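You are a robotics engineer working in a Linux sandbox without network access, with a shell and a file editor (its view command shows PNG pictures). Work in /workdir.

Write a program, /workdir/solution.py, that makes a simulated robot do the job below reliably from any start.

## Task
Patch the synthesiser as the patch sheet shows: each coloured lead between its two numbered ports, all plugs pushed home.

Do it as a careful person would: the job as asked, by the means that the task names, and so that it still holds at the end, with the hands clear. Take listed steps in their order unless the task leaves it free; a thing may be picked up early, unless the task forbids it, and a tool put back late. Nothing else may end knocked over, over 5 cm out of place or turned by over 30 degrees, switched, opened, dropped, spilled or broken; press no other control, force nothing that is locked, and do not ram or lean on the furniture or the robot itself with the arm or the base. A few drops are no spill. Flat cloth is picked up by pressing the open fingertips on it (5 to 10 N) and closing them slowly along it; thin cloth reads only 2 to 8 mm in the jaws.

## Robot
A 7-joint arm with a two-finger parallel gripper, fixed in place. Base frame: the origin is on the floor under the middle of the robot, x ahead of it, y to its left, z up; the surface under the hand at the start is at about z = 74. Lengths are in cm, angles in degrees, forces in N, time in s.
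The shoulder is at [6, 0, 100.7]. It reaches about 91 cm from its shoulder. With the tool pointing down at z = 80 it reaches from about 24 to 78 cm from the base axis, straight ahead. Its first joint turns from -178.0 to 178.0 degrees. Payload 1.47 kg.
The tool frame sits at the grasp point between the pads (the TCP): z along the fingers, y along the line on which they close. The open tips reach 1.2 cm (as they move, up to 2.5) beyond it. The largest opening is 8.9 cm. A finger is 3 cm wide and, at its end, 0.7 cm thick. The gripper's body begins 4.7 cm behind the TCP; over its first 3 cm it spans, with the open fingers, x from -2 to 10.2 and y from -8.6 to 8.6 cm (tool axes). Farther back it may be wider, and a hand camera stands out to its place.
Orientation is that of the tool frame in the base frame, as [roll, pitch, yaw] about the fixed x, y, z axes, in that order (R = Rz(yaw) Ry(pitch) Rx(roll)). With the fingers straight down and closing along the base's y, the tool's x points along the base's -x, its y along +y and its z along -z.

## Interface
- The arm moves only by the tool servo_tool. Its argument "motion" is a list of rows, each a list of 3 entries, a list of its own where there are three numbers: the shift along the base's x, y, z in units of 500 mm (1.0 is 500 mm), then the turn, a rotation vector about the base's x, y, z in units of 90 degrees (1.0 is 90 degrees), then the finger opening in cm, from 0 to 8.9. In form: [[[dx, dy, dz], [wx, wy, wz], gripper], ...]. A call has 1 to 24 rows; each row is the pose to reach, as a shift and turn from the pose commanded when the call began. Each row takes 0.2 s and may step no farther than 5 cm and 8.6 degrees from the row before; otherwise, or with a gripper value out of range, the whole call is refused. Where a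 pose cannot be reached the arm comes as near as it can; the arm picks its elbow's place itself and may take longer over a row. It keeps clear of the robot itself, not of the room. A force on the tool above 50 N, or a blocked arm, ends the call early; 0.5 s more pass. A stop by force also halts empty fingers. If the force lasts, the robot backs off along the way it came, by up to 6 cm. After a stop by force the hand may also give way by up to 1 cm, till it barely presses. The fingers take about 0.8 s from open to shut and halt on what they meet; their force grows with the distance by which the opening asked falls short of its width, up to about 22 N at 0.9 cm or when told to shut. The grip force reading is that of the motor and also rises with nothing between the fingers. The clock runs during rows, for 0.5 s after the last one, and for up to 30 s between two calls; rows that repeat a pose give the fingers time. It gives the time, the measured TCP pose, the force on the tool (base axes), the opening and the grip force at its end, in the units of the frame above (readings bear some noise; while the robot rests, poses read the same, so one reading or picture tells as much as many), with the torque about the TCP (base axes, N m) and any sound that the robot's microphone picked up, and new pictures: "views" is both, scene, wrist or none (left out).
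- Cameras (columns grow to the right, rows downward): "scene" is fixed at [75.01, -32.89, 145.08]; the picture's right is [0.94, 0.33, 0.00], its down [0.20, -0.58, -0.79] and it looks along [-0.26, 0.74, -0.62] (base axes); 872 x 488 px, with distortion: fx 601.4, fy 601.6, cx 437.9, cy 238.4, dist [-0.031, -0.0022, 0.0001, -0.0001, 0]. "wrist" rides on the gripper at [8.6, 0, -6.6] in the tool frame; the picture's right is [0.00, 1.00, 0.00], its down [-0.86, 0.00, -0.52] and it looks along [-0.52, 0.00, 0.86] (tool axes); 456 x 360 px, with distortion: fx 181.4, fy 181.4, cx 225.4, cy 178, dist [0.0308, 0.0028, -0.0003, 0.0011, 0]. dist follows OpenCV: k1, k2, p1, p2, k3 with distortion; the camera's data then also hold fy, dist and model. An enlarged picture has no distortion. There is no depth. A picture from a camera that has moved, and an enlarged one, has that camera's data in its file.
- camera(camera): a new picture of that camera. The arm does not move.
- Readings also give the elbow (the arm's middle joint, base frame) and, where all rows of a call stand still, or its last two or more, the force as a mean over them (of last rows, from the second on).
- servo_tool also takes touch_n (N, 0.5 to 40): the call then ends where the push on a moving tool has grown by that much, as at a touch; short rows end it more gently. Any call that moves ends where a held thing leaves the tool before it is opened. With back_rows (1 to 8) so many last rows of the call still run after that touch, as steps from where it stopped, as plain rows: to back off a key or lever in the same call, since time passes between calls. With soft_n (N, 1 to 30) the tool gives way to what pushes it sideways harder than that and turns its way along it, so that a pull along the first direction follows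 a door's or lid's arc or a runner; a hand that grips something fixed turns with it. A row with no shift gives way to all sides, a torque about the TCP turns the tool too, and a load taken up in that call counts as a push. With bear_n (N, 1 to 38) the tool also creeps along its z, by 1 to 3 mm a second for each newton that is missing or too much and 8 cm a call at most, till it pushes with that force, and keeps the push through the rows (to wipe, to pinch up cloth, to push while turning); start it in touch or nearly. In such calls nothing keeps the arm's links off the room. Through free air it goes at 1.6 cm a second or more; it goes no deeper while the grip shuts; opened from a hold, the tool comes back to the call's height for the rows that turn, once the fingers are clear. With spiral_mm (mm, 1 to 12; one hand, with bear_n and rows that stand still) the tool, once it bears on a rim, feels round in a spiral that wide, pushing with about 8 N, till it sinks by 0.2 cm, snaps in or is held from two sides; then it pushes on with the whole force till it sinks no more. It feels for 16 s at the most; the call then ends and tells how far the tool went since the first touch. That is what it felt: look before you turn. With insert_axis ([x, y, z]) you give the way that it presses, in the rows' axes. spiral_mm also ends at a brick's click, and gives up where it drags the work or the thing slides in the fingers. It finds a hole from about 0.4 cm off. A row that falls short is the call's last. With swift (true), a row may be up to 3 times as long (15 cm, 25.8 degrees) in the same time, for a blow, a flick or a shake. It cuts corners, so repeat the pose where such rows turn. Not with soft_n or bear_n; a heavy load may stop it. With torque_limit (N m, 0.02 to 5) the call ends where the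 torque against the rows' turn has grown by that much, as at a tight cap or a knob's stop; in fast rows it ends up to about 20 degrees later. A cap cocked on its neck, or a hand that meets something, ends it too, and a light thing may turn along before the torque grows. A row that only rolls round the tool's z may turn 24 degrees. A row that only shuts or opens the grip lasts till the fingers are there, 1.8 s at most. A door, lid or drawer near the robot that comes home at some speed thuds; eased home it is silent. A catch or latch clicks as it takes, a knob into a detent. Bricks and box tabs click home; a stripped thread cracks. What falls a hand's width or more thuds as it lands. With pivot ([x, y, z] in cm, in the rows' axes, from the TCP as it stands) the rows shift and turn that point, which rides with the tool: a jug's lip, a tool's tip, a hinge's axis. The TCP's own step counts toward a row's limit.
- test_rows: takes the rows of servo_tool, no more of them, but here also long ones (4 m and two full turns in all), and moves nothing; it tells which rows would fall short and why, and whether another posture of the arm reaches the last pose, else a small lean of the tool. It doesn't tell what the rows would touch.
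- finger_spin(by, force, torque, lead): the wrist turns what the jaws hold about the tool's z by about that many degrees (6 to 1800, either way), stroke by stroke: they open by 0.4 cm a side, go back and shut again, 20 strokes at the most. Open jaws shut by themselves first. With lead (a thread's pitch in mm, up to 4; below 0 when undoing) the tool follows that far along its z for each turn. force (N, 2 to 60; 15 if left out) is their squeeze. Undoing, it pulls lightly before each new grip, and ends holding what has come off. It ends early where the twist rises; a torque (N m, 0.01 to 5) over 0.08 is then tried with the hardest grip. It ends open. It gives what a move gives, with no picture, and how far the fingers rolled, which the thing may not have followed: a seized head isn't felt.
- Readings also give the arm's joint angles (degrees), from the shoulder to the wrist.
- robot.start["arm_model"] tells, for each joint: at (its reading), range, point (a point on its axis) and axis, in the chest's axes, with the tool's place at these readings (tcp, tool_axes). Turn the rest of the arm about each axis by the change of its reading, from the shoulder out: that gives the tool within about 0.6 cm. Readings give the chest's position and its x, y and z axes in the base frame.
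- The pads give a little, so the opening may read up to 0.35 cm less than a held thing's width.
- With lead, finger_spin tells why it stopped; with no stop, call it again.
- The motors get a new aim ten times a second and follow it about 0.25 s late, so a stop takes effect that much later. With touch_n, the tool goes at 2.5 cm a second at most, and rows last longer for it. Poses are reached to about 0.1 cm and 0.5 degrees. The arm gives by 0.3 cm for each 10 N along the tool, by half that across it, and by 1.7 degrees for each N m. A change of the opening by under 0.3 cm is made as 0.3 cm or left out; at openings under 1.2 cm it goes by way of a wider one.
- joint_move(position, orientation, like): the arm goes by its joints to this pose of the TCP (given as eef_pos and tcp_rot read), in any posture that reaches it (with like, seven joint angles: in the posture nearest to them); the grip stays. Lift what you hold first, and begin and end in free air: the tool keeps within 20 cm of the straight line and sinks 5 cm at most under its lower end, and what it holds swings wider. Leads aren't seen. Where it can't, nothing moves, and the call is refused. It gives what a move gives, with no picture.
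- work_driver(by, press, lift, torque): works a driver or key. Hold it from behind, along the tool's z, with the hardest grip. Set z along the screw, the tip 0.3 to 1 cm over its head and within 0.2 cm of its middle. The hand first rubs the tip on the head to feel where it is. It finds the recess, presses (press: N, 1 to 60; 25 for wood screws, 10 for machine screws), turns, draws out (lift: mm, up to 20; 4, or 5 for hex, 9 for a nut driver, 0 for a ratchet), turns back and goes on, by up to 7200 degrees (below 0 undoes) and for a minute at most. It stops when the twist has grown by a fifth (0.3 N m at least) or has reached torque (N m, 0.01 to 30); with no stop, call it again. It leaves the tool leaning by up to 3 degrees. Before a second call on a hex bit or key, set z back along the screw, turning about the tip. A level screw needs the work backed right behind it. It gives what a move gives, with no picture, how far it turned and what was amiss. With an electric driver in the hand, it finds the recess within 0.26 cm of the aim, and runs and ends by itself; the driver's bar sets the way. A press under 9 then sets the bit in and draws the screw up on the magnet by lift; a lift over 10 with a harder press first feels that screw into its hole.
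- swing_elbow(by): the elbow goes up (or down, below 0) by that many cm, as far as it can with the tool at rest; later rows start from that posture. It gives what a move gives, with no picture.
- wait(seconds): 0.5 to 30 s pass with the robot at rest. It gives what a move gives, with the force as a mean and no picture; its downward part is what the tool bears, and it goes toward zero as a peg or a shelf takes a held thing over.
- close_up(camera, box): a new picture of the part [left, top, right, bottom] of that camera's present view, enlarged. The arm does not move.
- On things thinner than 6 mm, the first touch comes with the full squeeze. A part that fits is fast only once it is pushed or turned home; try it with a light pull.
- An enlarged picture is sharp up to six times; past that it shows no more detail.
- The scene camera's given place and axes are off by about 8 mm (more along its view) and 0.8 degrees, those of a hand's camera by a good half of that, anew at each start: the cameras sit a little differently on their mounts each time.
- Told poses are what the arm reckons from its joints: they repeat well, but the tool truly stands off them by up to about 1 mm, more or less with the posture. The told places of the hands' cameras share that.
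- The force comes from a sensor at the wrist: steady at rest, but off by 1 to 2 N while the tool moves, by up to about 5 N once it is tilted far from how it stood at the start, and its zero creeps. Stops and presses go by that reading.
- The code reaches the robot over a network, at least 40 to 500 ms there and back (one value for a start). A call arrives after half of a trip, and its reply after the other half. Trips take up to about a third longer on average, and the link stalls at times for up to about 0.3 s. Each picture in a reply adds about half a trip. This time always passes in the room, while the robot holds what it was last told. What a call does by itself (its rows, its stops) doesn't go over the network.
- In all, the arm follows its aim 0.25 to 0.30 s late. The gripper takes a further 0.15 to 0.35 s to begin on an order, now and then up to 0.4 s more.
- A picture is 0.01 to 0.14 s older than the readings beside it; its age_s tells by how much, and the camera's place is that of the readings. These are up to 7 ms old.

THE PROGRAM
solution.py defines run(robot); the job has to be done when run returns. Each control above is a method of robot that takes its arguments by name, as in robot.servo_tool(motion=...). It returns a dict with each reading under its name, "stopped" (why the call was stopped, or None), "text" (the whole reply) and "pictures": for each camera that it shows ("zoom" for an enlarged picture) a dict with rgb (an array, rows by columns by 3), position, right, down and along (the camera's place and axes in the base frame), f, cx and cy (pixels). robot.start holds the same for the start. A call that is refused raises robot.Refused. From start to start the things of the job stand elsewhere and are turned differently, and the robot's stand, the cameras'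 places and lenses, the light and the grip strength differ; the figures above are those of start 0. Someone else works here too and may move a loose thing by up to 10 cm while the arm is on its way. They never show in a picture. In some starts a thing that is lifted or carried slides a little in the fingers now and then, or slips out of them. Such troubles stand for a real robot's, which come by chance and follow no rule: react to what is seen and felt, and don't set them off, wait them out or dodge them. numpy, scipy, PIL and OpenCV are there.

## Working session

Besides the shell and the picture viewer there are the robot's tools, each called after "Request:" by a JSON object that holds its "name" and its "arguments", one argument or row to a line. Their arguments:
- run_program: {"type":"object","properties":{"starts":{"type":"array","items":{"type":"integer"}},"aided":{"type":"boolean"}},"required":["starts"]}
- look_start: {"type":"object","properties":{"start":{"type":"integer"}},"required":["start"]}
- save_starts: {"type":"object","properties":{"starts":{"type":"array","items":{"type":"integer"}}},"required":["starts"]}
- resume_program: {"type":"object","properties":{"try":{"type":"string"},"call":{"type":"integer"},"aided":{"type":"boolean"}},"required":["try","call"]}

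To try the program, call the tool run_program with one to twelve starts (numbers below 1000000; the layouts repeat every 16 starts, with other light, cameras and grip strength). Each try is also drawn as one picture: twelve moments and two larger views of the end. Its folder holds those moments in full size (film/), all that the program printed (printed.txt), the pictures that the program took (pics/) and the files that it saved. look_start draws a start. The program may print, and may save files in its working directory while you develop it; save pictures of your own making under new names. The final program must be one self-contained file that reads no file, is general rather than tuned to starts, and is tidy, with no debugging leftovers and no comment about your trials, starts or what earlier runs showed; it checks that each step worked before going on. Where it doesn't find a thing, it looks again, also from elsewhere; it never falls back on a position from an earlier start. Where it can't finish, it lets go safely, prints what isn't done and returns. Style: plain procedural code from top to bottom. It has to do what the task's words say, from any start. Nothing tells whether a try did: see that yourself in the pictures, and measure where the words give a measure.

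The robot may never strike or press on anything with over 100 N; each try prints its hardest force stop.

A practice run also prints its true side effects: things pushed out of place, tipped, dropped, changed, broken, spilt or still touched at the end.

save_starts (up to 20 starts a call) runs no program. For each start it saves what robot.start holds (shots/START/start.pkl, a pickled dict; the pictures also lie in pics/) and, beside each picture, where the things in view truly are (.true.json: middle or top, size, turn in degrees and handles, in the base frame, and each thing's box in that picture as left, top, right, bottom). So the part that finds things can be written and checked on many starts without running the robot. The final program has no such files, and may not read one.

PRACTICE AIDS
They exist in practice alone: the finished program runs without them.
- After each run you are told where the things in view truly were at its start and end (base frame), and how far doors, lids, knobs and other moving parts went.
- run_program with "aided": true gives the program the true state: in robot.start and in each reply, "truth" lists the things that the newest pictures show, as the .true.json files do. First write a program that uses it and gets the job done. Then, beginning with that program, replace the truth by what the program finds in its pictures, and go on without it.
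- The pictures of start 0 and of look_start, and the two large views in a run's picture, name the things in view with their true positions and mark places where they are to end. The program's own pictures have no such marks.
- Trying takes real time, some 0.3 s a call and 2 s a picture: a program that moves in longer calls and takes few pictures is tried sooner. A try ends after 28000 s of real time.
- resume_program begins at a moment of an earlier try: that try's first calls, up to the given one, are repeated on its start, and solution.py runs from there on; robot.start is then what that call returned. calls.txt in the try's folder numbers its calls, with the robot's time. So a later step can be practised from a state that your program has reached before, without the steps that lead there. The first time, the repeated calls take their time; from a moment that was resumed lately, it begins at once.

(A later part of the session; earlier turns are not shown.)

```bash
cd /workdir && cat src/10_base.py src/20_arm.py src/25_board.py
```

```text
"""Patch the synthesiser as its patch sheet shows. Lengths in cm, angles in degrees, forces in N."""
from itertools import combinations, permutations
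from types import SimpleNamespace

import cv2
import numpy as np
from scipy.optimize import least_squares, minimize
from scipy.spatial.transform import Rotation

UP = np.array([0.0, 0.0, 1.0])
SHOULDER = np.array([6.0, 0.0, 100.7])
TABLE = 74.0
BOARD = TABLE + 0.4
BOARD_SIZE = (39.0, 20.5)
TAN = np.array([0.33, -0.55])
BOARD_TINTS = [[0.17, -0.27], [0.39, -0.79]]
TABLE_TINTS = [[-0.12, -0.03], [-0.05, -0.24]]
PALE_TINTS = [[-0.015, 0.035], [0.03, -0.07]]

PORTS = 12
PITCH = 3.1
PORT_HEIGHT = 3.6
DISC_RADIUS = 0.56
PANEL_FOOT = 3.0
SYNTH_TOP = TABLE + 7.7
SYNTH_HALF_WIDTH = 21.0

PIN = 1.4
BARREL = 2.5
RELIEF = 1.1
RADIUS = 0.55
CABLE = 0.175
PLUG_PARTS = [[(0.0, RADIUS), (BARREL, RADIUS)], [(BARREL, 0.42), (BARREL + RELIEF, 0.27)],
              [(BARREL + RELIEF, CABLE), (BARREL + RELIEF + 0.8, CABLE)]]
UNSURE_PARTS = [[(-PIN, 0.2), (-0.1, 0.2)], [(BARREL + RELIEF + 0.9, 0.5), (BARREL + RELIEF + 1.6, 0.8)]]
GRASP_BEHIND = 1.9
CHART_CELL = 0.15
LOG = []  #DEV

FINGERTIP = 2.5
FINGER_WIDTH = 3.0
FINGER_THICKNESS = 0.7
HAND_POINTS = np.array([[x, y, z] for xs, half, z in (((-1.5, 1.5), 1.8, 2.5), ((-1.5, 1.5), 4.5, -1.5),
                                                      ((-2.0, 4.0, 10.2), 7.0, -4.7))
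                        for x in xs for y in (-half, 0.0, half)])
LEANS = (3.0, 8.0, 13.0, 18.0)
CRUISE = TABLE + 12.5
CARRY = TABLE + PORT_HEIGHT + 2.6
STAND_OFF = 2.3
SNAG = 5.0
OPEN = 8.9
STRADDLE = 2.1
PINCH = 1.4
SHUT = 0.0


# ---------------------------------------------------------------- geometry

def unit(vectors):
    return vectors / np.linalg.norm(vectors, axis=-1, keepdims=True)


def ahead(heading):
    return np.array([np.cos(np.radians(heading)), np.sin(np.radians(heading)), 0.0])


def rightward(heading):
    return ahead(heading - 90.0)


def bearing(vector):
    return float(np.degrees(np.arctan2(vector[1], vector[0])))


def wrap(angle):
    return (angle + 180.0) % 360.0 - 180.0


def at_height(point, z):
    return np.array([point[0], point[1], z])


def hand(heading, lean, roll=0.0):
    """Tool orientation: fingers down, leaning towards the heading, the camera behind them."""
    down = Rotation.from_matrix(np.diag([-1.0, 1.0, -1.0]))
    return Rotation.from_euler("ZXY", [heading, roll, -lean], degrees=True) * down


def camera_axes(pic):
    return np.array([pic["right"], pic["down"], pic["along"]], float)


def project(pic, points):
    """Pixels of points given in the base frame; points behind the camera land far outside."""
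    q = (np.asarray(points, float) - pic["position"]) @ camera_axes(pic).T
    depth = np.maximum(q[..., 2], 1e-3)
    x, y = np.clip(q[..., 0] / depth, -4, 4), np.clip(q[..., 1] / depth, -4, 4)
    if pic.get("dist") is not None:
        k1, k2, p1, p2, k3 = pic["dist"]
        r2 = np.minimum(x * x + y * y, 4.0)
        radial = 1 + r2 * (k1 + r2 * (k2 + r2 * k3))
        x, y = (x * radial + 2 * p1 * x * y + p2 * (r2 + 2 * x * x),
                y * radial + 2 * p2 * x * y + p1 * (r2 + 2 * y * y))
    return np.stack([pic["cx"] + pic["f"] * x, pic["cy"] + pic.get("fy", pic["f"]) * y], -1)


def in_view(pic, points, margin=0.0):
    uv = project(pic, points)
    rows, cols = pic["rgb"].shape[:2]
    return np.all((uv >= margin) & (uv <= np.array([cols, rows]) - 1 - margin), axis=-1)


def rays(pic, pixels):
    """Directions in the base frame of these pixels."""
    lens = np.array([[pic["f"], 0, pic["cx"]], [0, pic.get("fy", pic["f"]), pic["cy"]], [0, 0, 1]], float)
    dist = np.zeros(5) if pic.get("dist") is None else np.array(pic["dist"], float)
    flat = cv2.undistortPoints(np.array(pixels, float).reshape(-1, 1, 2), lens, dist).reshape(-1, 2)
    return unit(np.c_[flat, np.ones(len(flat))] @ camera_axes(pic))


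def sample(pic, image, points):
    """Values of an image taken by this camera at a two-dimensional array of points."""
    uv = project(pic, points).astype(np.float32)
    return cv2.remap(image, uv[..., 0], uv[..., 1], cv2.INTER_LINEAR)


def plane(middle, across, down, width, height, cell):
    """A grid of points on a plane, rows by columns by 3."""
    xs = (np.arange(round(width / cell) + 1) - round(width / cell) / 2) * cell
    ys = (np.arange(round(height / cell) + 1) - round(height / cell) / 2) * cell
    return middle + xs[None, :, None] * across + ys[:, None, None] * down


def remounted(pic, mount):
    """The picture with its camera shifted and turned by the error of its mount."""
    axes = camera_axes(pic)
    right, down, along = Rotation.from_rotvec(mount[3:], degrees=True).as_matrix() @ axes
    return dict(pic, position=np.asarray(pic["position"]) + mount[:3] @ axes, right=right, down=down, along=along)


def log_grey(pic):
    return np.log(pic["rgb"].astype(np.float32).mean(2) + 8)


def tint(rgb):
    """Colour without its brightness: the logarithms of red and of blue over green."""
    logs = np.log(np.asarray(rgb, np.float32) + 4)
    return logs[..., [0, 2]] - logs[..., [1]]


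# ---------------------------------------------------------------- moving and taking pictures

def tool_pose(job):
    return (np.array(job.last["eef_pos"], float),
            Rotation.from_euler("xyz", job.last["tcp_rot"], degrees=True))


def felt_force(job):
    return np.array(job.last.get("mean force", job.last["force"]), float)


def row(shift, turn, grip):
    return [[float(v) / 50 for v in shift], [float(v) / 90 for v in turn], float(grip)]


def servo(job, rows, **options):
    job.last = job.robot.servo_tool(motion=rows, **options)
    job.grip = rows[-1][2]
    trace(job)  #DEV
    return job.last["stopped"] is None


def nudge(job, shift=(0, 0, 0), turn=(0, 0, 0), grip=None, steps=1, rest=1, **options):
    """A short move from the pose last commanded."""
    grip = job.grip if grip is None else grip
    rows = [row(np.multiply(shift, k / steps), np.multiply(turn, k / steps), grip) for k in range(1, steps + 1)]
    return servo(job, rows + rows[-1:] * rest, **options)


def move(job, position, rotation, grip=None, stride=3.5, rest=1, **options):
    """A straight move through free air; tells whether the tool got there."""
    for _ in range(4):
        here, turned = tool_pose(job)
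        shift, turn = position - here, (rotation * turned.inv()).as_rotvec(degrees=True)
        steps = int(max(np.linalg.norm(shift) / stride, np.linalg.norm(turn) / 7.0)) + 1
        part = min(1.0, 20 / steps)
        if not nudge(job, shift * part, turn * part, grip, min(steps, 20), rest, **options):
            return False
        if part == 1.0:
            break
    here, turned = tool_pose(job)
    return np.linalg.norm(here - position) < 0.5 and (rotation * turned.inv()).magnitude() < np.radians(3)


def within_reach(job, poses):
    """Whether the arm, in its present posture, can pass through these poses."""
    here, turned = tool_pose(job)
    rows = [row(p - here, (r * turned.inv()).as_rotvec(degrees=True), job.grip) for p, r in poses]
    text = job.robot.test_rows(motion=rows)["text"]
    if "every row is in reach" not in text: note(job, "reach", text)  #DEV
    return "every row is in reach" in text


def change_posture(job, position, rotation, side):
    """Go by the joints to a pose in free air, with the last joint wound to the given side."""
    like = [bearing(position - SHOULDER), 15.0, 0.0, 105.0, 0.0, 45.0, 165.0 * side]
    try:
        job.last = job.robot.joint_move(position=position.tolist(), like=like,
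                                        orientation=rotation.as_euler("xyz", degrees=True).tolist())
    except job.robot.Refused as why:
        note(job, "refused", why)  #DEV
        return False
    trace(job)  #DEV
    job.side = side
    return job.last["stopped"] is None


def easy_heading(job, position, heading, margin):
    """The heading nearest to a wanted one that the last joint allows at this place."""
    outward = bearing(position - SHOULDER)
    return outward + job.side * max(job.side * wrap(heading - outward), margin)


def rise(job, height=CRUISE):
    here, turned = tool_pose(job)
    return here[2] > height - 0.5 or move(job, at_height(here, height), turned, rest=0)


def take_view_from(job, position, rotation):
    """Bring the open hand to a pose above the work and let it settle."""
    return rise(job) and within_reach(job, [(position, rotation)]) and move(job, position, rotation, OPEN, rest=2)


def at_pose(pic, lens, position, rotation):
    """The picture with the camera's place for this pose of the tool."""
    return dict(pic, position=position + rotation.apply(lens["position"]),
                **{axis: rotation.apply(lens[axis]) for axis in ("right", "down", "along")})


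def from_hand(job, pic):
    """A picture of the hand camera with what is known about its mount."""
    keep(job, pic)  #DEV
    return remounted(pic, job.mount)


def wrist_picture(job):
    reply = job.robot.camera(camera="wrist")
    job.lens = lens_on_tool(reply)
    return from_hand(job, reply["pictures"]["wrist"])


def wrist_close_up(job, point, times):
    """An enlarged picture of the hand camera round a point in the base frame."""
    pic = remounted(at_pose(job.lens, job.lens, *tool_pose(job)), job.mount)
    size = np.array(pic["rgb"].shape[1::-1], float)
    corner = np.clip(project(pic, point) - size / times / 2, 0, size - size / times)
    box = [int(round(v)) for v in (*corner, *(corner + size / times))]
    return from_hand(job, job.robot.close_up(camera="wrist", box=box)["pictures"]["zoom"])


def lens_on_tool(reply):
    """The hand camera's data in the tool frame."""
    pic = reply["pictures"]["wrist"]
    back = Rotation.from_euler("xyz", reply["tcp_rot"], degrees=True).inv()
    return dict(pic, position=back.apply(np.asarray(pic["position"]) - reply["eef_pos"]),
                **{axis: back.apply(np.array(pic[axis], float)) for axis in ("right", "down", "along")})


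# ---------------------------------------------------------------- the board with the leads

def search_board(pic):
    """The middle and heading of a tan oblong streaked with thin leads, or None."""
    grid = plane(at_height(SHOULDER, BOARD), rightward(90.0), -ahead(90.0), 180.0, 180.0, 0.25)
    rgb = sample(pic, pic["rgb"], grid)
    shade, lit = tint(rgb), rgb.max(2) > 0.35 * np.percentile(pic["rgb"].max(2), 90)
    tan = lit & (np.abs(shade - TAN) < [0.15, 0.23]).all(2)
    streaks = lit & (cv2.morphologyEx(shade[..., 1], cv2.MORPH_TOPHAT, np.ones((7, 7), np.uint8)) > 0.3)
    tan, streaks, grid = (cv2.resize(np.float32(m), None, fx=0.25, fy=0.25, interpolation=cv2.INTER_AREA)
                          for m in (tan, streaks, grid))
    offsets = plane(np.zeros(3), rightward(90.0), -ahead(90.0), 52.0, 52.0, 1.0)
    best = (0.33, None)
    for heading in np.arange(0.0, 180.0, 3.0):
        beyond = np.maximum(np.abs(offsets @ rightward(heading)) - BOARD_SIZE[0] / 2,
                            np.abs(offsets @ ahead(heading)) - BOARD_SIZE[1] / 2)
        inside, border = (np.float32(m / m.sum()) for m in (beyond < 0, (beyond > 0.3) & (beyond < 2.3)))
        score = cv2.filter2D(tan, -1, inside - border) * np.minimum(45 * cv2.filter2D(streaks * tan, -1, inside), 1)
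        j, i = np.unravel_index(score.argmax(), score.shape)
        if score[j, i] > best[0]:
            away = (grid[j, i] - SHOULDER) @ ahead(heading) > 0
            best = (score[j, i], (grid[j, i].astype(float), heading if away else heading - 180.0))
    return best[1]
```

```bash
cd /workdir && cat src/50_leads.py src/60_look.py
```

```text
# ---------------------------------------------------------------- seeing leads and plugs

def chroma(tints):
    """How the shares of red, green and blue in a tint differ from grey."""
    rgb = np.insert(np.exp(np.float32(tints)), 1, 1.0, axis=-1)
    return rgb / rgb.sum(-1, keepdims=True) - 1 / 3


def likeness(colours, first, last):
    """Grows steeply as colours near the range from one colour to another."""
    along = np.clip((colours - first) @ (last - first) / ((last - first) @ (last - first)), 0, 1)
    return (((colours - first - along[..., None] * (last - first)) ** 2).sum(-1) + 1e-4) ** -2.0


def with_shares(job, pic, distance):
    """The picture, with how much each pixel looks like each lead. The leads are about that far away."""
    rgb = cv2.GaussianBlur(pic["rgb"].astype(np.float32), (0, 0), 0.7)
    colours = chroma(tint(rgb) - job.leads[0].paper)
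    pale = [np.linalg.norm(lead.tint) < 0.2 for lead in job.leads]
    ranges = [chroma(PALE_TINTS) if is_pale else chroma(lead.tint) * [[0.7], [1.5]]
              for lead, is_pale in zip(job.leads, pale)] + [chroma(BOARD_TINTS), chroma(TABLE_TINTS)]
    shares = np.stack([likeness(colours, *ends) for ends in ranges], -1)
    shares /= shares.sum(2, keepdims=True)
    size = min(int(1.6 * pic["f"] / distance), 100) * 2 + 1
    grey = np.log(rgb.mean(2) + 4)
    ground = cv2.medianBlur(np.uint8(grey * 40), size)
    on_board = cv2.medianBlur(np.uint8(shares[..., -2] > 0.5), size) > 0
    level = np.where(on_board, ground / 40 - 0.1, cv2.dilate(ground, np.ones((size, size), np.uint8)) / 40 + 0.15)
    for k in np.flatnonzero(pale):
        shares[..., k] *= np.clip(0.5 + (grey - level) / 0.15, 0, 1)
    thin = max(int(0.19 * pic["f"] / distance), 1) // 2 * 2 + 1
    shares = cv2.morphologyEx(np.float32(shares[..., :-2]), cv2.MORPH_OPEN,
                              cv2.getStructuringElement(cv2.MORPH_ELLIPSE, (thin, thin)))
    v, u = np.indices(grey.shape)
    sight = rays(pic, np.stack([u, v], -1)).reshape(*grey.shape, 3) @ camera_axes(pic).T
    x, y = sight[..., 0] / sight[..., 2], sight[..., 1] / sight[..., 2]
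    shares[(y > 0.7) | ((y > 0.14) & (np.abs(x) > 0.29))] = np.nan
    return dict(pic, shares=shares)


def shares_at(views, points):
    """Each view's shares at a two-dimensional array of points; NaN where the view doesn't show one."""
    found = np.array([np.stack([sample(view, view["shares"][..., k], points)
                                for k in range(view["shares"].shape[2])], -1) for view in views])
    found[~np.array([in_view(view, points) for view in views])] = np.nan
    return found


def plug_axis(plug):
    """plug is (x, y, z, heading, pitch): the middle of the barrel's front end and the way it points."""
    return np.cos(np.radians(plug[4])) * ahead(plug[3]) + np.sin(np.radians(plug[4])) * UP


def outside_plug(pic, pixels, plug, parts):
    """How many pixels these lie outside the outline of cones along the plug: (behind, radius) at either end."""
    axis, right = plug_axis(plug), rightward(plug[3])
    angle = np.arange(16)[:, None] * np.pi / 8
    ring = np.cos(angle) * right + np.sin(angle) * np.cross(right, axis)
    distances = []
    for part in parts:
        rims = project(pic, np.concatenate([plug[:3] - behind * axis + radius * ring for behind, radius in part]))
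        hull = rims[cv2.convexHull(np.float32(rims), returnPoints=False)[:, 0]]
        normals = unit((np.roll(hull, -1, 0) - hull) @ [[0, -1], [1, 0]] + 1e-9)
        distances.append((pixels @ normals.T - (hull * normals).sum(1)).max(1))
    return np.min(distances, axis=0)


def fit_plug(views, k, plug):
    """The pose whose outline fits lead k's colour in all views, and how well it fits (0 to 1)."""
    trust = 3.0 if len(views) == 1 else 0.2
    for blur in (0.2, 0.06):
        samples = []
        for view in views:
            scale = view["f"] / ((plug[:3] - view["position"]) @ view["along"])
            step = max(int(scale * 0.07), 1)
            pixels = np.stack(np.indices(view["shares"].shape[:2])[::-1, ::step, ::step], -1).reshape(-1, 2)
            pixels = pixels[np.abs(pixels - project(view, plug[:3])).max(1) < 6 * scale]
            pixels = pixels[outside_plug(view, pixels, plug, PLUG_PARTS) < (0.3 + 2 * blur) * scale]
            pixels = pixels[outside_plug(view, pixels, plug, UNSURE_PARTS) > 0]
            shares = view["shares"][pixels[:, 1], pixels[:, 0]]
            weight = np.nan_to_num(1 - shares.sum(1) + shares[:, k]).clip(0, 1)
            if weight.sum() * (step / scale) ** 2 > 3.0:
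                samples.append((view, scale, pixels, np.nan_to_num(shares[:, k]), weight * step / scale))
        if not samples:
            return plug, 0.0

        def misfit(pose):
            parts = [weight * (np.clip(0.5 - outside_plug(view, pixels, pose, PLUG_PARTS)
                                       / max(3 * blur * scale, 2.0), 0, 1) - own)
                     for view, scale, pixels, own, weight in samples]
            return np.concatenate(parts + [[(pose[2] - BOARD - RADIUS) * trust, pose[4] * trust / 30]])

        plug = least_squares(misfit, plug, x_scale=[1, 1, 1, 20, 20], max_nfev=25).x
    quality = []
    for view, scale, pixels, own, weight in samples:
        outside = outside_plug(view, pixels, plug, PLUG_PARTS) / scale
        inner, outer = weight * (outside < -0.08), weight * (outside > 0.1)
        quality.append(own @ inner / (inner.sum() + 1e-6) - own @ outer / (outer.sum() + 1e-6))
    return plug, float(np.mean(quality))


def is_loose(job, views, plug):
    """Whether what was sighted lies before the panel and is not one of the plugs already in it."""
    middle = plug[:3] - BARREL / 2 * plug_axis(plug)
    sights = unit(middle - np.array([view["position"] for view in views]))
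    for seated in port_places(job.synth)[list(job.seated)] - BARREL / 2 * ahead(job.synth[3]):
        if np.linalg.norm(np.cross(sights, seated - middle), axis=1).max() < 1.2:
            return False
    return (job.synth[:3] - middle) @ ahead(job.synth[3]) > 0.3


def find_plugs(job, views, k, middle, width, depth):
    """The loose plugs of lead k in an oblong patch of the table, the clearest first."""
    heading = job.synth[3]
    offsets = plane(np.zeros(3), rightward(heading), -ahead(heading), 7.2, 7.2, 0.2)
    headings = heading + np.arange(0.0, 360.0, 12.0)
    templates = []
    for h in headings:
        behind, aside = 1.25 - offsets @ ahead(h), np.abs(offsets @ rightward(h))
        zones = [(1.0, 0.2, 2.3, 0.0, 0.42), (0.3, 2.7, 4.6, 0.0, 0.18), (-0.4, 0.0, 3.0, 1.0, 1.5),
                 (-0.4, -2.0, -1.0, 0.0, 0.6), (-0.3, 3.4, 4.6, 0.55, 1.0)]
        masks = [(behind >= a) & (behind <= b) & (aside >= c) & (aside <= d) for _, a, b, c, d in zones]
        templates.append(np.float32(sum(zone[0] * mask / mask.sum() for zone, mask in zip(zones, masks))))
    grid = plane(at_height(middle, BOARD + RADIUS), rightward(heading), -ahead(heading), width, depth, 0.2)
    rises = [0.0] if len(views) == 1 else [-0.4, 0.0, 0.6, 1.3, 2.0, 2.7]
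    scores = []
    for rise in rises:
        shares = shares_at(views, grid + rise * UP)
        own = np.nansum(0.7 * shares[..., k] + 0.3 * shares.sum(3), 0) / np.isfinite(shares[..., k]).sum(0).clip(1)
        scores.append([cv2.filter2D(np.float32(own), -1, template) - 0.03 * abs(rise) for template in templates])
    scores, plugs = np.array(scores), []
    for _ in range(6):
        r, h, j, i = np.unravel_index(scores.argmax(), scores.shape)
        if scores[r, h, j, i] < 0.6:
            break
        guess = np.r_[grid[j, i] + rises[r] * UP + 1.25 * ahead(headings[h]), headings[h], 0.0]
        LOG.append([scores[r, h, j, i], 0])  #DEV
        scores[:, :, np.linalg.norm(grid - grid[j, i], axis=2) < 1.8] = 0
        if not is_loose(job, views, guess):
            continue
        plug, quality = fit_plug(views, k, guess)
        if quality > 0.4:
            reverse = np.r_[plug[:3] - BARREL * plug_axis(plug), plug[3] + 180.0, -plug[4]]
            other = fit_plug(views, k, reverse)  #DEV
            LOG[-1][1:] = quality, other[1]  #DEV
            plug, quality = max((plug, quality), other, key=lambda fit: fit[1])
        if (quality > 0.65 and is_loose(job, views, plug)
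                and all(np.linalg.norm(grasp_point(plug) - grasp_point(other)) > 1.0 for other in plugs)):
            plugs.append(plug)
    return plugs


def grasp_point(plug):
    return plug[:3] - GRASP_BEHIND * plug_axis(plug)


def chart_leads(views, middle, size):
    """Points (x, y, z, lead) of the leads that all views show over a square of the table, one for each spot."""
    grid = plane(at_height(middle, 0.0), rightward(90.0), -ahead(90.0), size, size, CHART_CELL)
    heights = np.arange(BOARD + CABLE, BOARD + 5.3, 0.2)
    filled = np.array([shares_at(views, grid + z * UP).min(0) > 0.4 for z in heights])
    j, i, k = np.nonzero(filled.any(0))
    return np.c_[grid[j, i, :2], heights @ filled[:, j, i, k] / filled[:, j, i, k].sum(0), k]


def round_about(chart, k, point, heading):
    """The charted points ahead of, right of and above a point on lead k, leaving out the lead there."""
    local = (chart[:, :3] - point) @ np.transpose([ahead(heading), rightward(heading), UP])
    return local[(chart[:, 3] != k) | (np.abs(local[:, 1]) > 0.85) | (np.abs(local[:, 0]) > 2.6)]


def under_fingers(points, opening):
    """The area of these points that lies in the room of the fingers and between them."""
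    room = np.array([FINGER_WIDTH / 2 + 0.25, opening / 2 + FINGER_THICKNESS + 0.2])
    return np.all(np.abs(points[..., :2]) < room, axis=-1).sum(-1) * CHART_CELL ** 2


def way_in(hanging, heading):
    """The shift from a grasp to the nearest place where the shut fingers come down beside what hangs over it."""
    shifts = plane(-0.75 * ahead(0.0), ahead(0.0), ahead(90.0), 6.5, 6.0, 0.25).reshape(-1, 3)
    costs = 6 * under_fingers(hanging - shifts[:, None], SHUT) + np.linalg.norm(shifts, axis=1)
    along, aside, _ = shifts[np.argmin(costs + shifts[:, 0].clip(0))]
    return along * ahead(heading) + aside * rightward(heading)


def trace_cable(views, k, plug):
    """Points half a centimetre apart along the cable behind a plug, as far as it can be followed."""
    paths = (plug[:3] - (BARREL + RELIEF) * plug_axis(plug))[None, None]
    angles, evidence = np.array([[plug[3] + 180.0, -plug[4]]]), np.ones((1, 1))
    costs = np.zeros(1)
    bends = np.array([[turn, rise] for turn in (-24, -12, -5, 0, 5, 12, 24) for rise in (-10, 0, 10)], float)
    probes = 0.12 * np.vstack([np.zeros(3), np.eye(3), -np.eye(3)])
    for _ in range(32):
        parent = np.repeat(np.arange(len(paths)), len(bends))
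        bend = np.tile(bends, (len(paths), 1))
        angles = (angles[parent] + bend) * [1.0, 0.85]
        turn, rise = np.radians(angles.T)
        tips = paths[parent, -1] + 0.5 * np.c_[np.cos(turn) * np.cos(rise), np.sin(turn) * np.cos(rise), np.sin(rise)]
        tips[:, 2] = np.maximum(tips[:, 2], TABLE + CABLE)
        shares = shares_at(views, tips[:, None] + probes)
        seen = np.nan_to_num(0.6 * shares[..., k] + 0.4 * shares.sum(3), nan=0.4).mean((0, 2))
        costs = costs[parent] - seen + (bend ** 2).sum(1) / 4000
        order = np.argsort(costs)
        best = order[np.sort(np.unique(np.round(tips[order] / 0.12), axis=0, return_index=True)[1])[:60]]
        paths = np.concatenate([paths[parent[best]], tips[best, None]], axis=1)
        evidence = np.c_[evidence[parent[best]], seen[best]]
        angles, costs = angles[best], costs[best]
    lost = np.flatnonzero(np.convolve(evidence[0], np.ones(5) / 5, "valid") < 0.35)
    length = lost[0] if len(lost) else len(paths[0])
    return paths[0, :length], evidence[0, :length]


def find_edge(pic, line, axis, reach, darkening=False):
    """How far along the axis a line of points must shift for both its halves to lie on an edge, and the contrast."""
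    shifts = np.arange(-reach, reach + 0.01, 0.02)
    logs = np.log(cv2.GaussianBlur(pic["rgb"].astype(np.float32), (0, 0), 0.8) + 8)
    front, back = (sample(pic, logs, line + (shifts[:, None, None] + d) * axis) for d in (0.06, -0.06))
    steps = (front - back).reshape(len(shifts), 2, -1, 3).mean(2)
    contrast = (steps.mean(2) if darkening else np.linalg.norm(steps, axis=2)).min(1)
    return float(shifts[contrast.argmax()]), float(contrast.max())


def top_of_rim(middle, axis):
    """Points on the upper side of the barrel's rim, leaving out where the pin shows."""
    right = unit(np.cross(axis, UP))
    angle = np.radians(np.r_[-55:-22:4, 23:56:4])[:, None]
    return middle + (RADIUS - 0.02) * (np.sin(angle) * right + np.cos(angle) * np.cross(right, axis))


# ---------------------------------------------------------------- looking round

def find_work(job):
    """Find the board from the scene camera or else with the hand's, then the ports and the sheet."""
    start, upright = tool_pose(job)
    board = search_board(job.robot.start["pictures"]["scene"])
    for azimuth in (None, 30.0, -10.0, 70.0, -50.0):
        if azimuth is not None:
            position = at_height(SHOULDER + 42 * ahead(azimuth), max(start[2], TABLE + 30))
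            if not (rise(job, TABLE + 20) and change_posture(job, position, hand(azimuth + 15, 0.0), 1)):
                continue
            nudge(job)
            board = search_board(wrist_picture(job))
        if board is None:
            continue
        middle, heading = board
        note(job, "board", middle, heading)  #DEV
        front = middle + 4 * ahead(heading)
        side = 1 if wrap(heading - bearing(front - SHOULDER)) > 0 else -1
        if (change_posture(job, front + 22 * UP, hand(heading, 25.0), side)
                and move(job, front + 16.5 * UP, hand(heading, 25.0), OPEN, rest=3)
                and survey_synth(job, middle + 19 * ahead(heading), heading) and read_sheet(job)):
            return True
    return False


def overview_pose(job, back=14.0, aside=0.0):
    synth = job.synth
    position = synth[:3] - back * ahead(synth[3]) + aside * rightward(synth[3]) + 20 * UP
    return position, hand(easy_heading(job, position, synth[3], 5.0), 10.0)


def overview(job):
    """A view of all leads and ports, in which the synthesiser's place is brought up to date; None if it is gone."""
    for back in (14.0, 14.0, 19.0, 14.0):
        position, rotation = overview_pose(job, back)
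        if not take_view_from(job, position, rotation):
            if not (rise(job, TABLE + 20) and change_posture(job, position, rotation, job.side) and nudge(job)):
                continue
        pic = wrist_picture(job)
        if job.lettering is None:
            synth, count = refit_synth(pic, job.synth)
            if count < PORTS - 2:
                synth, count = search_ports(pic, job.synth[:3], job.synth[3])
                job.synth = synth if count >= PORTS - 2 else job.synth
                continue
            job.lettering = lettering(pic, log_grey(pic), synth)
        synth = track_synth(job, pic)
        if synth is None:
            continue
        moved = np.abs(port_places(synth) - port_places(job.synth)).max()
        job.synth = synth
        if moved < 2.0:
            return with_shares(job, pic, 29.0)
    return None


def loose_plugs(job, view, k):
    """The loose plugs of lead k that an overview shows, from left to right."""
    plugs = find_plugs(job, [view], k, job.synth[:3] - 15 * ahead(job.synth[3]), 68.0, 34.0)
    return sorted(plugs[:len(free_ports(job, k))], key=lambda plug: plug[:3] @ rightward(job.synth[3]))


def close_looks(job, point, times):
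    """Three enlarged views down on a point, far enough apart to tell heights."""
    views, heading = [], bearing(point - SHOULDER) + 20 * job.side
    rotation = hand(heading, 4.0)
    for back, aside in ((7.0, -7.0), (14.0, 0.5), (6.0, 7.0)):
        for farther in (0.0, 3.0, 6.0):
            eye = point - (back + farther) * ahead(heading) + aside * rightward(heading)
            if take_view_from(job, at_height(eye - rotation.apply(job.lens["position"]), CRUISE), rotation):
                pic = wrist_close_up(job, point, times)
                views.append(with_shares(job, pic, np.linalg.norm(point - pic["position"])))
                break
    return views


def sight_nose(job, pic, nose, axis):
    """Where the held plug's front end shows near where it should be, in the tool frame; None if it doesn't."""
    here, turned = tool_pose(job)
    pic = remounted(at_pose(pic, job.lens, here, turned), job.mount)
    middle, way, across = here + turned.apply(nose), turned.apply(axis), np.array([0.0, 1.0, 0.0])
    edges = [(*find_edge(pic, top_of_rim(middle + aside * turned.apply(across), way), way, 0.6), aside)
             for aside in np.arange(-0.24, 0.25, 0.03)]
    shift, contrast, aside = max(edges, key=lambda edge: edge[1])
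    note(job, "nose", nose, shift, contrast, aside)  #DEV
    if contrast < 0.2 or abs(shift) > 0.45:
        return None
    return nose + aside * across + shift * (0.25 * axis + 0.67 * np.cross(across, axis))


def held_view(job, nose):
    here, turned = tool_pose(job)
    return wrist_close_up(job, here + turned.apply(nose) + 0.5 * UP, 6.0)


def seat_gap(job, port):
    """How far the plug in a port stands out from home, by its shoulder against the panel's foot; None if hidden."""
    place, forward, right = port_places(job.synth)[port], ahead(job.synth[3]), rightward(job.synth[3])
    pic = wrist_close_up(job, place - forward, 4.0)
    aside = np.linspace(0.8, 2.0, 12)
    foot_shift, foot_contrast = find_edge(pic, place - PANEL_FOOT * UP + np.r_[-aside, aside][:, None] * right, forward, 0.4)
    shift, contrast = find_edge(pic, top_of_rim(place - (BARREL + 0.3) * forward, forward), forward, 0.8, True)
    note(job, "seat", port + 1, 0.3 - shift, contrast, "foot", foot_shift, foot_contrast)  #DEV
    return 0.3 - shift + foot_shift if min(contrast, foot_contrast) > 0.1 else None
```

```bash
cd /workdir && cat src/70_handle.py src/90_run.py src/dev_log.py
```

```text
# ---------------------------------------------------------------- handling plugs and cables

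def clear_of_synth(job, position, rotation):
    points = position + rotation.apply(HAND_POINTS)
    offsets = points - job.synth[:3]
    return not np.any((offsets @ ahead(job.synth[3]) > -0.2) & (points[:, 2] < SYNTH_TOP)
                      & (np.abs(offsets @ rightward(job.synth[3])) < SYNTH_HALF_WIDTH))


def grasp_poses(point, rotation):
    """The tool high above a thing, and with the fingertips well below its middle."""
    low = point - 0.7 * UP - rotation.apply([0, 0, FINGERTIP])
    return [(at_height(low, CRUISE), rotation), (low, rotation)]


def can_grasp(job, point, rotation, then=()):
    above, low = grasp_poses(point, rotation)
    return (clear_of_synth(job, low[0] + 0.3 * UP, rotation)
            and within_reach(job, [above, low, (low[0] + 4 * UP, rotation), *then]))


def grasp(job, point, rotation, entry, radius):
    """Bring the shut fingers in from the entry just over a round thing, open them, go down and take it.

    Tells whether they hold something of that size."""
    (above, _), (low, _) = grasp_poses(point, rotation)
    slant = abs(rotation.apply([1.0, 0.0, 0.0])[2])
    over = low + (0.7 + radius + 0.25 + 0.6 * slant) * UP
    if not (move(job, above + entry, rotation, SHUT, rest=0) and move(job, low + entry + 6.0 * UP, rotation)):
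        return False
    job.empty_force = felt_force(job)
    if not move(job, over + entry, rotation, touch_n=3):
        if tool_pose(job)[0][2] > over[2] + 0.5:
            return False
        over = at_height(over, tool_pose(job)[0][2] + 0.2)
    if entry.any() and not move(job, over, rotation, touch_n=3):
        return False
    nudge(job, grip=2 * radius + 1.0, rest=1)
    touched = not nudge(job, low - tool_pose(job)[0], steps=13, rest=0, touch_n=3)
    nudge(job, 0.08 * UP * (touched and radius > CABLE))
    depth = 0.7 + low[2] - tool_pose(job)[0][2] + slant * FINGER_WIDTH / 2
    note(job, "depth", depth, "entry", entry)  #DEV
    if depth < 0.15 - 2 * (RADIUS - radius):
        return False
    nudge(job, grip=SHUT, rest=3)
    note(job, "width", job.last["grip_width"])  #DEV
    return abs(job.last["grip_width"] - 2 * radius) < 0.13


def release(job, opening):
    nudge(job, grip=opening, rest=3)
    rise(job)


def haul(job, position, rotation, limit=SNAG):
    """Move with a lead in the fingers; tells whether it got there without snagging or being lost."""
    width = job.last["grip_width"]
    arrived = move(job, position, rotation, touch_n=limit)
    pull = np.linalg.norm(felt_force(job) - job.empty_force)
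    note(job, "haul", arrived, pull)  #DEV
    return arrived and pull < limit + 1.0 and abs(job.last["grip_width"] - width) < 0.2


def set_down(job, way):
    """Take what the fingers hold along these poses, lower it at the last one and let go."""
    for position, rotation in way[:-1]:
        move(job, position, rotation, touch_n=SNAG + 2)
    move(job, *way[-1], stride=0.4, rest=0, touch_n=2.5)
    release(job, STRADDLE)


def on_the_table(job, point):
    offset = point - job.synth[:3]
    return abs(offset @ rightward(job.synth[3])) < 24.0 and -offset @ ahead(job.synth[3]) < 27.0


def pull_clear(job, k, plug):
    """Draw a plug out from among other leads by its own cable; tells whether there was room to try."""
    middle = at_height(plug[:3] - 8 * plug_axis(plug), BOARD + RADIUS)
    views = close_looks(job, middle, 1.5)
    if len(views) < 2:
        return False
    path, chart, spots = trace_cable(views, k, plug)[0][:19], chart_leads(views, middle, 22.0), []
    stash(job, "pull", views=views, chart=chart, path=path, plug=plug, k=k)  #DEV
    for i in range(4, len(path) - 2):
        along, shift = bearing(path[i - 2] - path[i + 2]), at_height(path[i] - grasp_point(plug), 0.0)
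        points = round_about(chart, k, path[i], along)
        hanging, lying = points[points[:, 2] > 0.7], points[(points[:, 2] <= 0.7) & (points[:, 2] > -0.5)]
        cost = 0.15 * i + 6 * under_fingers(lying, PINCH) + under_fingers(hanging, PINCH)
        if cost < 4.5 and on_the_table(job, path[i] + shift):
            spots.append((cost, i, along, shift, way_in(hanging, along)))
    for _, i, along, shift, entry in sorted(spots):
        for turn in (0.0, 15.0 * job.side, 180.0):
            rotation = hand(along + turn, 0.0)
            if can_grasp(job, path[i], rotation, [(grasp_poses(path[i], rotation)[1][0] + shift, rotation)]):
                note(job, "pinch", i, path[i], "shift", shift)  #DEV
                if grasp(job, path[i], rotation, entry, CABLE):
                    lifted = tool_pose(job)[0] + 0.8 * UP
                    if haul(job, lifted, rotation):
                        haul(job, lifted + shift, rotation)
                release(job, PINCH)
                return True
    return False


def port_pose(job, place, nose, tilt, gap):
    """The tool's pose that puts the held plug's front end that far before a port."""
    rotation = hand(job.synth[3], tilt)
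    return place - gap * ahead(job.synth[3]) - rotation.apply(nose), rotation


def choose_grip(job, plug, port):
    """The hand's orientation on the plug, and its lean against the plug, with which the port is in reach too."""
    place = port_places(job.synth)[port]
    for skew in (0.0, 12.0 * job.side):
        for lean in LEANS:
            tilt = lean - min(plug[4], 0.0)
            rotation = hand(plug[3] + skew, tilt + plug[4])
            if tilt > 25 or tilt + plug[4] > 25:
                break
            nose = hand(0.0, tilt).inv().apply([GRASP_BEHIND, 0.0, 0.4]) + [0.0, 0.0, FINGERTIP]
            home, level = port_pose(job, place, nose, tilt, -0.6)
            spare = hand(job.synth[3] - 3.0 * job.side, tilt)
            if can_grasp(job, grasp_point(plug), rotation,
                         [(port_pose(job, place, nose, tilt, STAND_OFF)[0] + 2.6 * UP, level), (home, spare)]):
                return rotation, tilt
    return None


def change_side(job):
    rise(job, TABLE + 20)
    move(job, *overview_pose(job))
    job.side = -job.side
    if not change_posture(job, *overview_pose(job), job.side):
        job.side = 1 if job.last["joint angles"][6] > 0 else -1


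def lay_straight(job, plug, entry):
    """Lift a plug and lay it down nearer to the robot, turned towards the ports as far as the arm allows."""
    point = grasp_point(plug)
    spot = at_height(point - 3.0 * ahead(bearing(point - SHOULDER)), BOARD + RADIUS)
    for lean in LEANS:
        rotation = hand(plug[3], lean)
        for margin in (-25.0, -10.0, 5.0):
            turned = hand(easy_heading(job, spot, job.synth[3], margin), lean)
            end = grasp_poses(spot, turned)[1][0]
            if clear_of_synth(job, end, turned) and can_grasp(job, point, rotation, [(end + 3 * UP, turned)]):
                note(job, "relay", margin)  #DEV
                if not grasp(job, point, rotation, entry, RADIUS):
                    release(job, STRADDLE)
                    return False
                here = tool_pose(job)[0]
                moved = haul(job, here + 2 * UP, rotation) and haul(job, at_height(end, here[2] + 2), turned)
                now, turned = tool_pose(job)
                set_down(job, [(at_height(now, end[2] + 0.4), turned)])
                return moved
    return False


def push_home(job, place, nose, rotation):
    """Push the held plug in step by step, giving way to side forces. Tells whether it snapped, and its depth."""
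    forward = ahead(job.synth[3])
    frame = np.array([forward, rightward(job.synth[3]), UP])
    zero, snapped = felt_force(job), False

    def state():
        here, turned = tool_pose(job)
        return (here + turned.apply(nose) - place) @ forward, frame @ (felt_force(job) - zero), turned

    if state()[0] < -1.5 and not nudge(job, (-0.7 - state()[0]) * forward, steps=10, rest=0, touch_n=6):
        if state()[0] < -1.0:
            nudge(job, rest=2, bear_n=8, spiral_mm=4, insert_axis=forward.tolist())
            note(job, "spiral", state()[0], state()[1])  #DEV
    for _ in range(30):
        depth, force, turned = state()
        limit = 11.0 if snapped or depth < -1.0 else 25.0
        snapped = snapped or "snap" in job.last["text"]
        note(job, "push", depth, force)  #DEV
        if -force[0] > (min(limit, 17.0) if snapped else limit) or depth > 0.9 or job.last["grip_width"] < 0.8:
            break
        nudge(job, 0.13 * forward + 0.03 * force[1:] @ frame[1:], 0.5 * (rotation * turned.inv()).as_rotvec(degrees=True),
              rest=2, pivot=turned.apply(nose).tolist())
    for _ in range(3):
        force = state()[1]
        if np.linalg.norm(force) < 4:
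            break
        nudge(job, 0.022 * force @ frame, rest=2)
    return snapped, depth


def leave_port(job, port, rotation):
    """Let go of a plug in its port, lift the hand off it and see how far it stands out."""
    nudge(job, grip=STRADDLE - 0.2, rest=2)
    move(job, tool_pose(job)[0] + 3.5 * UP - 0.7 * ahead(job.synth[3]), rotation, rest=2)
    return seat_gap(job, port)


def plug_in(job, plug, port, rotation, tilt, hanging):
    """Take a plug to a port and push it home. Tells what went wrong, if anything; the fingers end empty."""
    held = grasp(job, grasp_point(plug), rotation, way_in(hanging, plug[3]), RADIUS)
    here, turned = tool_pose(job)
    axis = hand(0.0, tilt).inv().apply(ahead(0.0))
    aimed = turned.inv().apply(grasp_point(plug) - here) * [1, 0, 1] + GRASP_BEHIND * axis
    note(job, "grip", job.last["grip_width"], here[2], aimed, tilt)  #DEV
    nose = sight_nose(job, held_view(job, aimed), aimed, axis) if held else None
    if nose is None:
        release(job, STRADDLE)
        return "no clean grip"
    place, forward = port_places(job.synth)[port], ahead(job.synth[3])
    before, level = port_pose(job, place, nose, tilt, STAND_OFF)
    over = before + (CARRY - place[2]) * UP
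    way = [(here, turned)]
    if under_fingers(hanging - [2.0, 0.0, 0.0], SHUT) + under_fingers(hanging, SHUT) > 0.15:
        way.append((here - 3.5 * ahead(plug[3]) + 0.7 * UP, turned))
    near = max(5.0 - (place - way[-1][0]) @ forward, 0.0)
    way += [(at_height(way[-1][0] - near * forward, max(over[2], here[2] + 1.5)), turned), (over, level), (before, level)]
    for leg in range(1, len(way)):
        if not haul(job, *way[leg]):
            if job.last["grip_width"] < 0.8:
                release(job, STRADDLE)
                return "slipped"
            set_down(job, way[leg - 1::-1])
            return "snagged"
    nudge(job)
    pic = held_view(job, nose)
    now, ring = sight_nose(job, pic, aimed, axis), sight_ring(pic, place, job.synth[3])
    note(job, "refit", None if ring is None else ring - place)  #DEV
    if now is None or np.linalg.norm(now - nose) > 0.25:
        set_down(job, way[-2::-1])
        return "slipped"
    place = (place if ring is None else ring) + 0.05 * UP
    move(job, *port_pose(job, place, now, tilt, STAND_OFF - 0.4), rest=2)
    snapped, depth = push_home(job, place, now, level)
    if not snapped and depth < -1.0:
        set_down(job, way[::-1])
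        return "missed the port"
    gap = leave_port(job, port, level)
    note(job, "seated", port + 1, snapped, gap)  #DEV
    rise(job)
    return None


# ---------------------------------------------------------------- the job

def free_ports(job, k):
    return [port for port in job.leads[k].ports if port not in job.seated]


def cover(job, k, plugs):
    """How badly the loop that lead k will form gets in the way of these plugs."""
    ends = port_places(job.synth)[list(job.leads[k].ports)]
    half = max(np.linalg.norm(ends[1] - ends[0]) / 2, 2.0)
    angle = np.linspace(0, np.pi, 40)[:, None]
    loop = (ends.mean(0) + half * np.cos(angle) * rightward(job.synth[3])
            - (3.0 + (14.5 - 0.45 * half) * np.sin(angle) ** 0.6) * ahead(job.synth[3]))
    outline = np.float32(loop[:, :2])
    inside = np.array([cv2.pointPolygonTest(outline, tuple(grasp_point(plug)[:2]), True) for plug in plugs])
    return float(np.sum(np.where(inside > 0, np.clip(1.5 - inside / 4, 0.6, 1), np.clip(1.5 + inside / 2.5, 0, 1))))


def choose_lead(job, view, waiting):
    """The lead to go on with, and its loose plugs: a begun one, or the first of the least cluttered order."""
    begun = [k for k in waiting if len(free_ports(job, k)) == 1]
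    if begun:
        return begun[0], loose_plugs(job, view, begun[0])
    plugs = {k: loose_plugs(job, view, k) for k in waiting}
    covers = {(a, b): cover(job, a, plugs[b]) for a, b in permutations(waiting, 2)}
    order = min(permutations(waiting), key=lambda order: sum(covers[pair] for pair in combinations(order, 2)))
    note(job, "order", [NAME(job, k) for k in order], {NAME(job, k): len(p) for k, p in plugs.items()})  #DEV
    return order[0], plugs[order[0]]


def choose_end(job, k, plugs):
    """The plug to take next and its port, so that the lead is neither twisted nor dragged far."""
    ports, right = free_ports(job, k), rightward(job.synth[3])
    places = port_places(job.synth)[ports]
    if len(plugs) == 1:
        return plugs[0], ports[np.argmin(np.linalg.norm(places - plugs[0][:3], axis=1))]
    way = 1 if (places.mean(0) - np.mean(plugs, axis=0)[:3]) @ right > 0 else -1
    first, second = (1, 0) if way > 0 else (0, 1)
    stretched = np.linalg.norm(places[first] - plugs[second][:3]) > 24.0
    return plugs[first], ports[second if stretched and way != job.side else first]


def advance(job, k, plug, port, trouble):
    """One attempt at one plug, given what went wrong at the last one. Tells what keeps it from being home."""
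    views = close_looks(job, grasp_point(plug), 2.0)
    LOG.clear()  #DEV
    plugs = find_plugs(job, views, k, grasp_point(plug), 14.0, 14.0) if len(views) > 1 else []
    note(job, "close", NAME(job, k), port + 1, LOG, *[CHECK(job, k, p) for p in plugs])  #DEV
    if not plugs:
        stash(job, "lost", views=views, plug=plug, k=k)  #DEV
        return "not seen"
    plug = min(plugs, key=lambda other: np.linalg.norm(grasp_point(other) - grasp_point(plug)))
    chart = chart_leads(views, grasp_point(plug), 14.0)
    stash(job, "grasp", views=views, chart=chart, plug=plug, k=k)  #DEV
    points = round_about(chart, k, grasp_point(plug), plug[3])
    hanging = points[points[:, 2] > 0.5]
    note(job, "way", under_fingers(hanging, STRADDLE), under_fingers(points[(points[:, 2] <= 0.5) & (points[:, 2] > -0.5)], STRADDLE))  #DEV
    if trouble in ("no clean grip", "snagged") and pull_clear(job, k, plug):
        return "drawn clear"
    grip = choose_grip(job, plug, port)
    if grip is None:
        change_side(job)
        grip = choose_grip(job, plug, port)
    if grip is None:
        if wrap(plug[3] - bearing(plug[:3] - SHOULDER)) * job.side < 0:
            change_side(job)
        moved = lay_straight(job, plug, way_in(hanging, plug[3])) or pull_clear(job, k, plug)
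        return "laid straight" if moved else "out of reach"
    return plug_in(job, plug, port, *grip, hanging)


def patch(job):
    attempts, troubles = [0] * len(job.leads), [None] * len(job.leads)
    while True:
        waiting = [k for k in range(len(job.leads)) if free_ports(job, k) and attempts[k] < 6]
        view = overview(job)
        if view is None or not waiting:
            return
        k, plugs = choose_lead(job, view, waiting)
        attempts[k] += 1
        if not plugs:
            stash(job, "none", views=[view], k=k)  #DEV
            note(job, "==", NAME(job, k), "none seen")  #DEV
            troubles[k] = "not seen"
            continue
        plug, port = choose_end(job, k, plugs)
        troubles[k] = advance(job, k, plug, port, troubles[k])
        note(job, "==", NAME(job, k), port + 1, troubles[k])  #DEV
        if troubles[k] is None:
            job.seated[port] = k


def run(robot):
    job = SimpleNamespace(robot=robot, last=robot.start, grip=OPEN, side=1, lens=lens_on_tool(robot.start),
                          mount=np.zeros(6), synth=None, lettering=None, leads=[], seated={}, empty_force=None)
    if not find_work(job):
        print("Nothing is patched: the synthesiser or its sheet was not found.")
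        return
    patch(job)
    missing = [port + 1 for k in range(len(job.leads)) for port in free_ports(job, k)]
    print(f"Not plugged in: ports {missing}." if missing else "All leads are patched.")


import pickle as _pickle
_OUT = []
_PICS = []
_STASH = []
_TRUTH = {}
_NAMES = {(3, 7): "orange", (9, 10): "white", (1, 4): "blue", (6, 8): "pink", (5, 11): "purple"}


def NAME(job, k):
    return _NAMES.get(tuple(job.leads[k].ports), str(k))


def CHECK(job, k, p):
    S = job.synth
    d = p[:3] - S[:3]
    s = "| t %.1f s %.1f z %.2f h %.0f p %.0f" % (d @ rightward(S[3]), -d @ ahead(S[3]), p[2], wrap(p[3] - S[3]), p[4])
    T = [t for t in _TRUTH.get("last", []) if t["name"] == NAME(job, k) + " synth plug"]
    if T:
        c = p[:3] - 1.1 * plug_axis(p)
        t = min(T, key=lambda t: np.linalg.norm(c - t["centre"]))
        d = c - t["centre"]
        s += " err " + _fmt(np.array([d @ ahead(p[3]), d @ rightward(p[3]), d[2], (p[3] - t["yaw"]) % 180 - 90, t["tilt"]]))
    return s


def _fmt(v):
    if isinstance(v, np.ndarray): return str(np.round(v.astype(float), 2).tolist())
    if isinstance(v, (float, np.floating)): return "%.2f" % v
    if isinstance(v, list): return "[" + " ".join(_fmt(x) for x in v) + "]"
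    return str(v).replace("\n", " / ")


def note(job, *a):
    _OUT.append("%6.1f " % job.last["clock"] + " ".join(_fmt(v) for v in a))


def trace(job):
    r = job.last
    extra = [l for l in r["text"].split("\n") if ":" not in l or l.split(":")[0] not in (
        "clock", "eef_pos", "tcp_rot", "force", "mean force", "torque", "grip_width", "grasp_force", "joint angles", "elbow",
        "joints allow a turn about the tool's z of", "chest position", "chest axes")]
    note(job, "   .", "#%d" % job.robot.calls, np.array(r["eef_pos"]), np.array(r["tcp_rot"]), np.array(r["force"]), r["grip_width"], "j7", r["joint angles"][6], *extra)


def keep(job, pic):
    import sys
    f = sys._getframe(3)
    _PICS.append(dict(pic=pic, mount=job.mount.copy(), synth=None if job.synth is None else job.synth.copy(),
                      pos=job.last["eef_pos"], rot=job.last["tcp_rot"], by=f.f_code.co_name, clock=job.last["clock"],
                      truth=_TRUTH.get("last"), seated=dict(job.seated)))
    note(job, "   pic", len(_PICS) - 1, f.f_code.co_name)


def stash(job, what, views=(), **kw):
    ids = [next(i for i in range(len(_PICS) - 1, -1, -1) if _PICS[i]["pic"]["rgb"] is v["rgb"]) for v in views]
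    _STASH.append(dict(kw, what=what, views=ids, clock=job.last["clock"], synth=job.synth.copy(), seated=dict(job.seated)))
    _TRUTH["job"] = job
    note(job, "   stash", len(_STASH) - 1, what, ids)


class _Counted:
    def __init__(self, robot):
        self._robot, self.calls = robot, 0

    def __getattr__(self, name):
        v = getattr(self._robot, name)
        if name in ("start", "Refused"): return v

        def call(**kw):
            self.calls += 1
            r = v(**kw)
            if r.get("pictures") and "truth" in r: _TRUTH["last"] = r["truth"]
            return r
        return call


_run = run


def run(robot):
    try:
        _run(_Counted(robot))
    except Exception:
        import traceback
        _OUT.append(traceback.format_exc())
        print(_OUT[-1][-300:])
    finally:
        open("out.txt", "w").write("\n".join(_OUT) + "\n")
        job = _TRUTH.get("job")
        _pickle.dump(dict(pics=_PICS, stash=_STASH, leads=job and job.leads, lens=job and job.lens, lettering=job and job.lettering), open("pics.pkl", "wb"))
```

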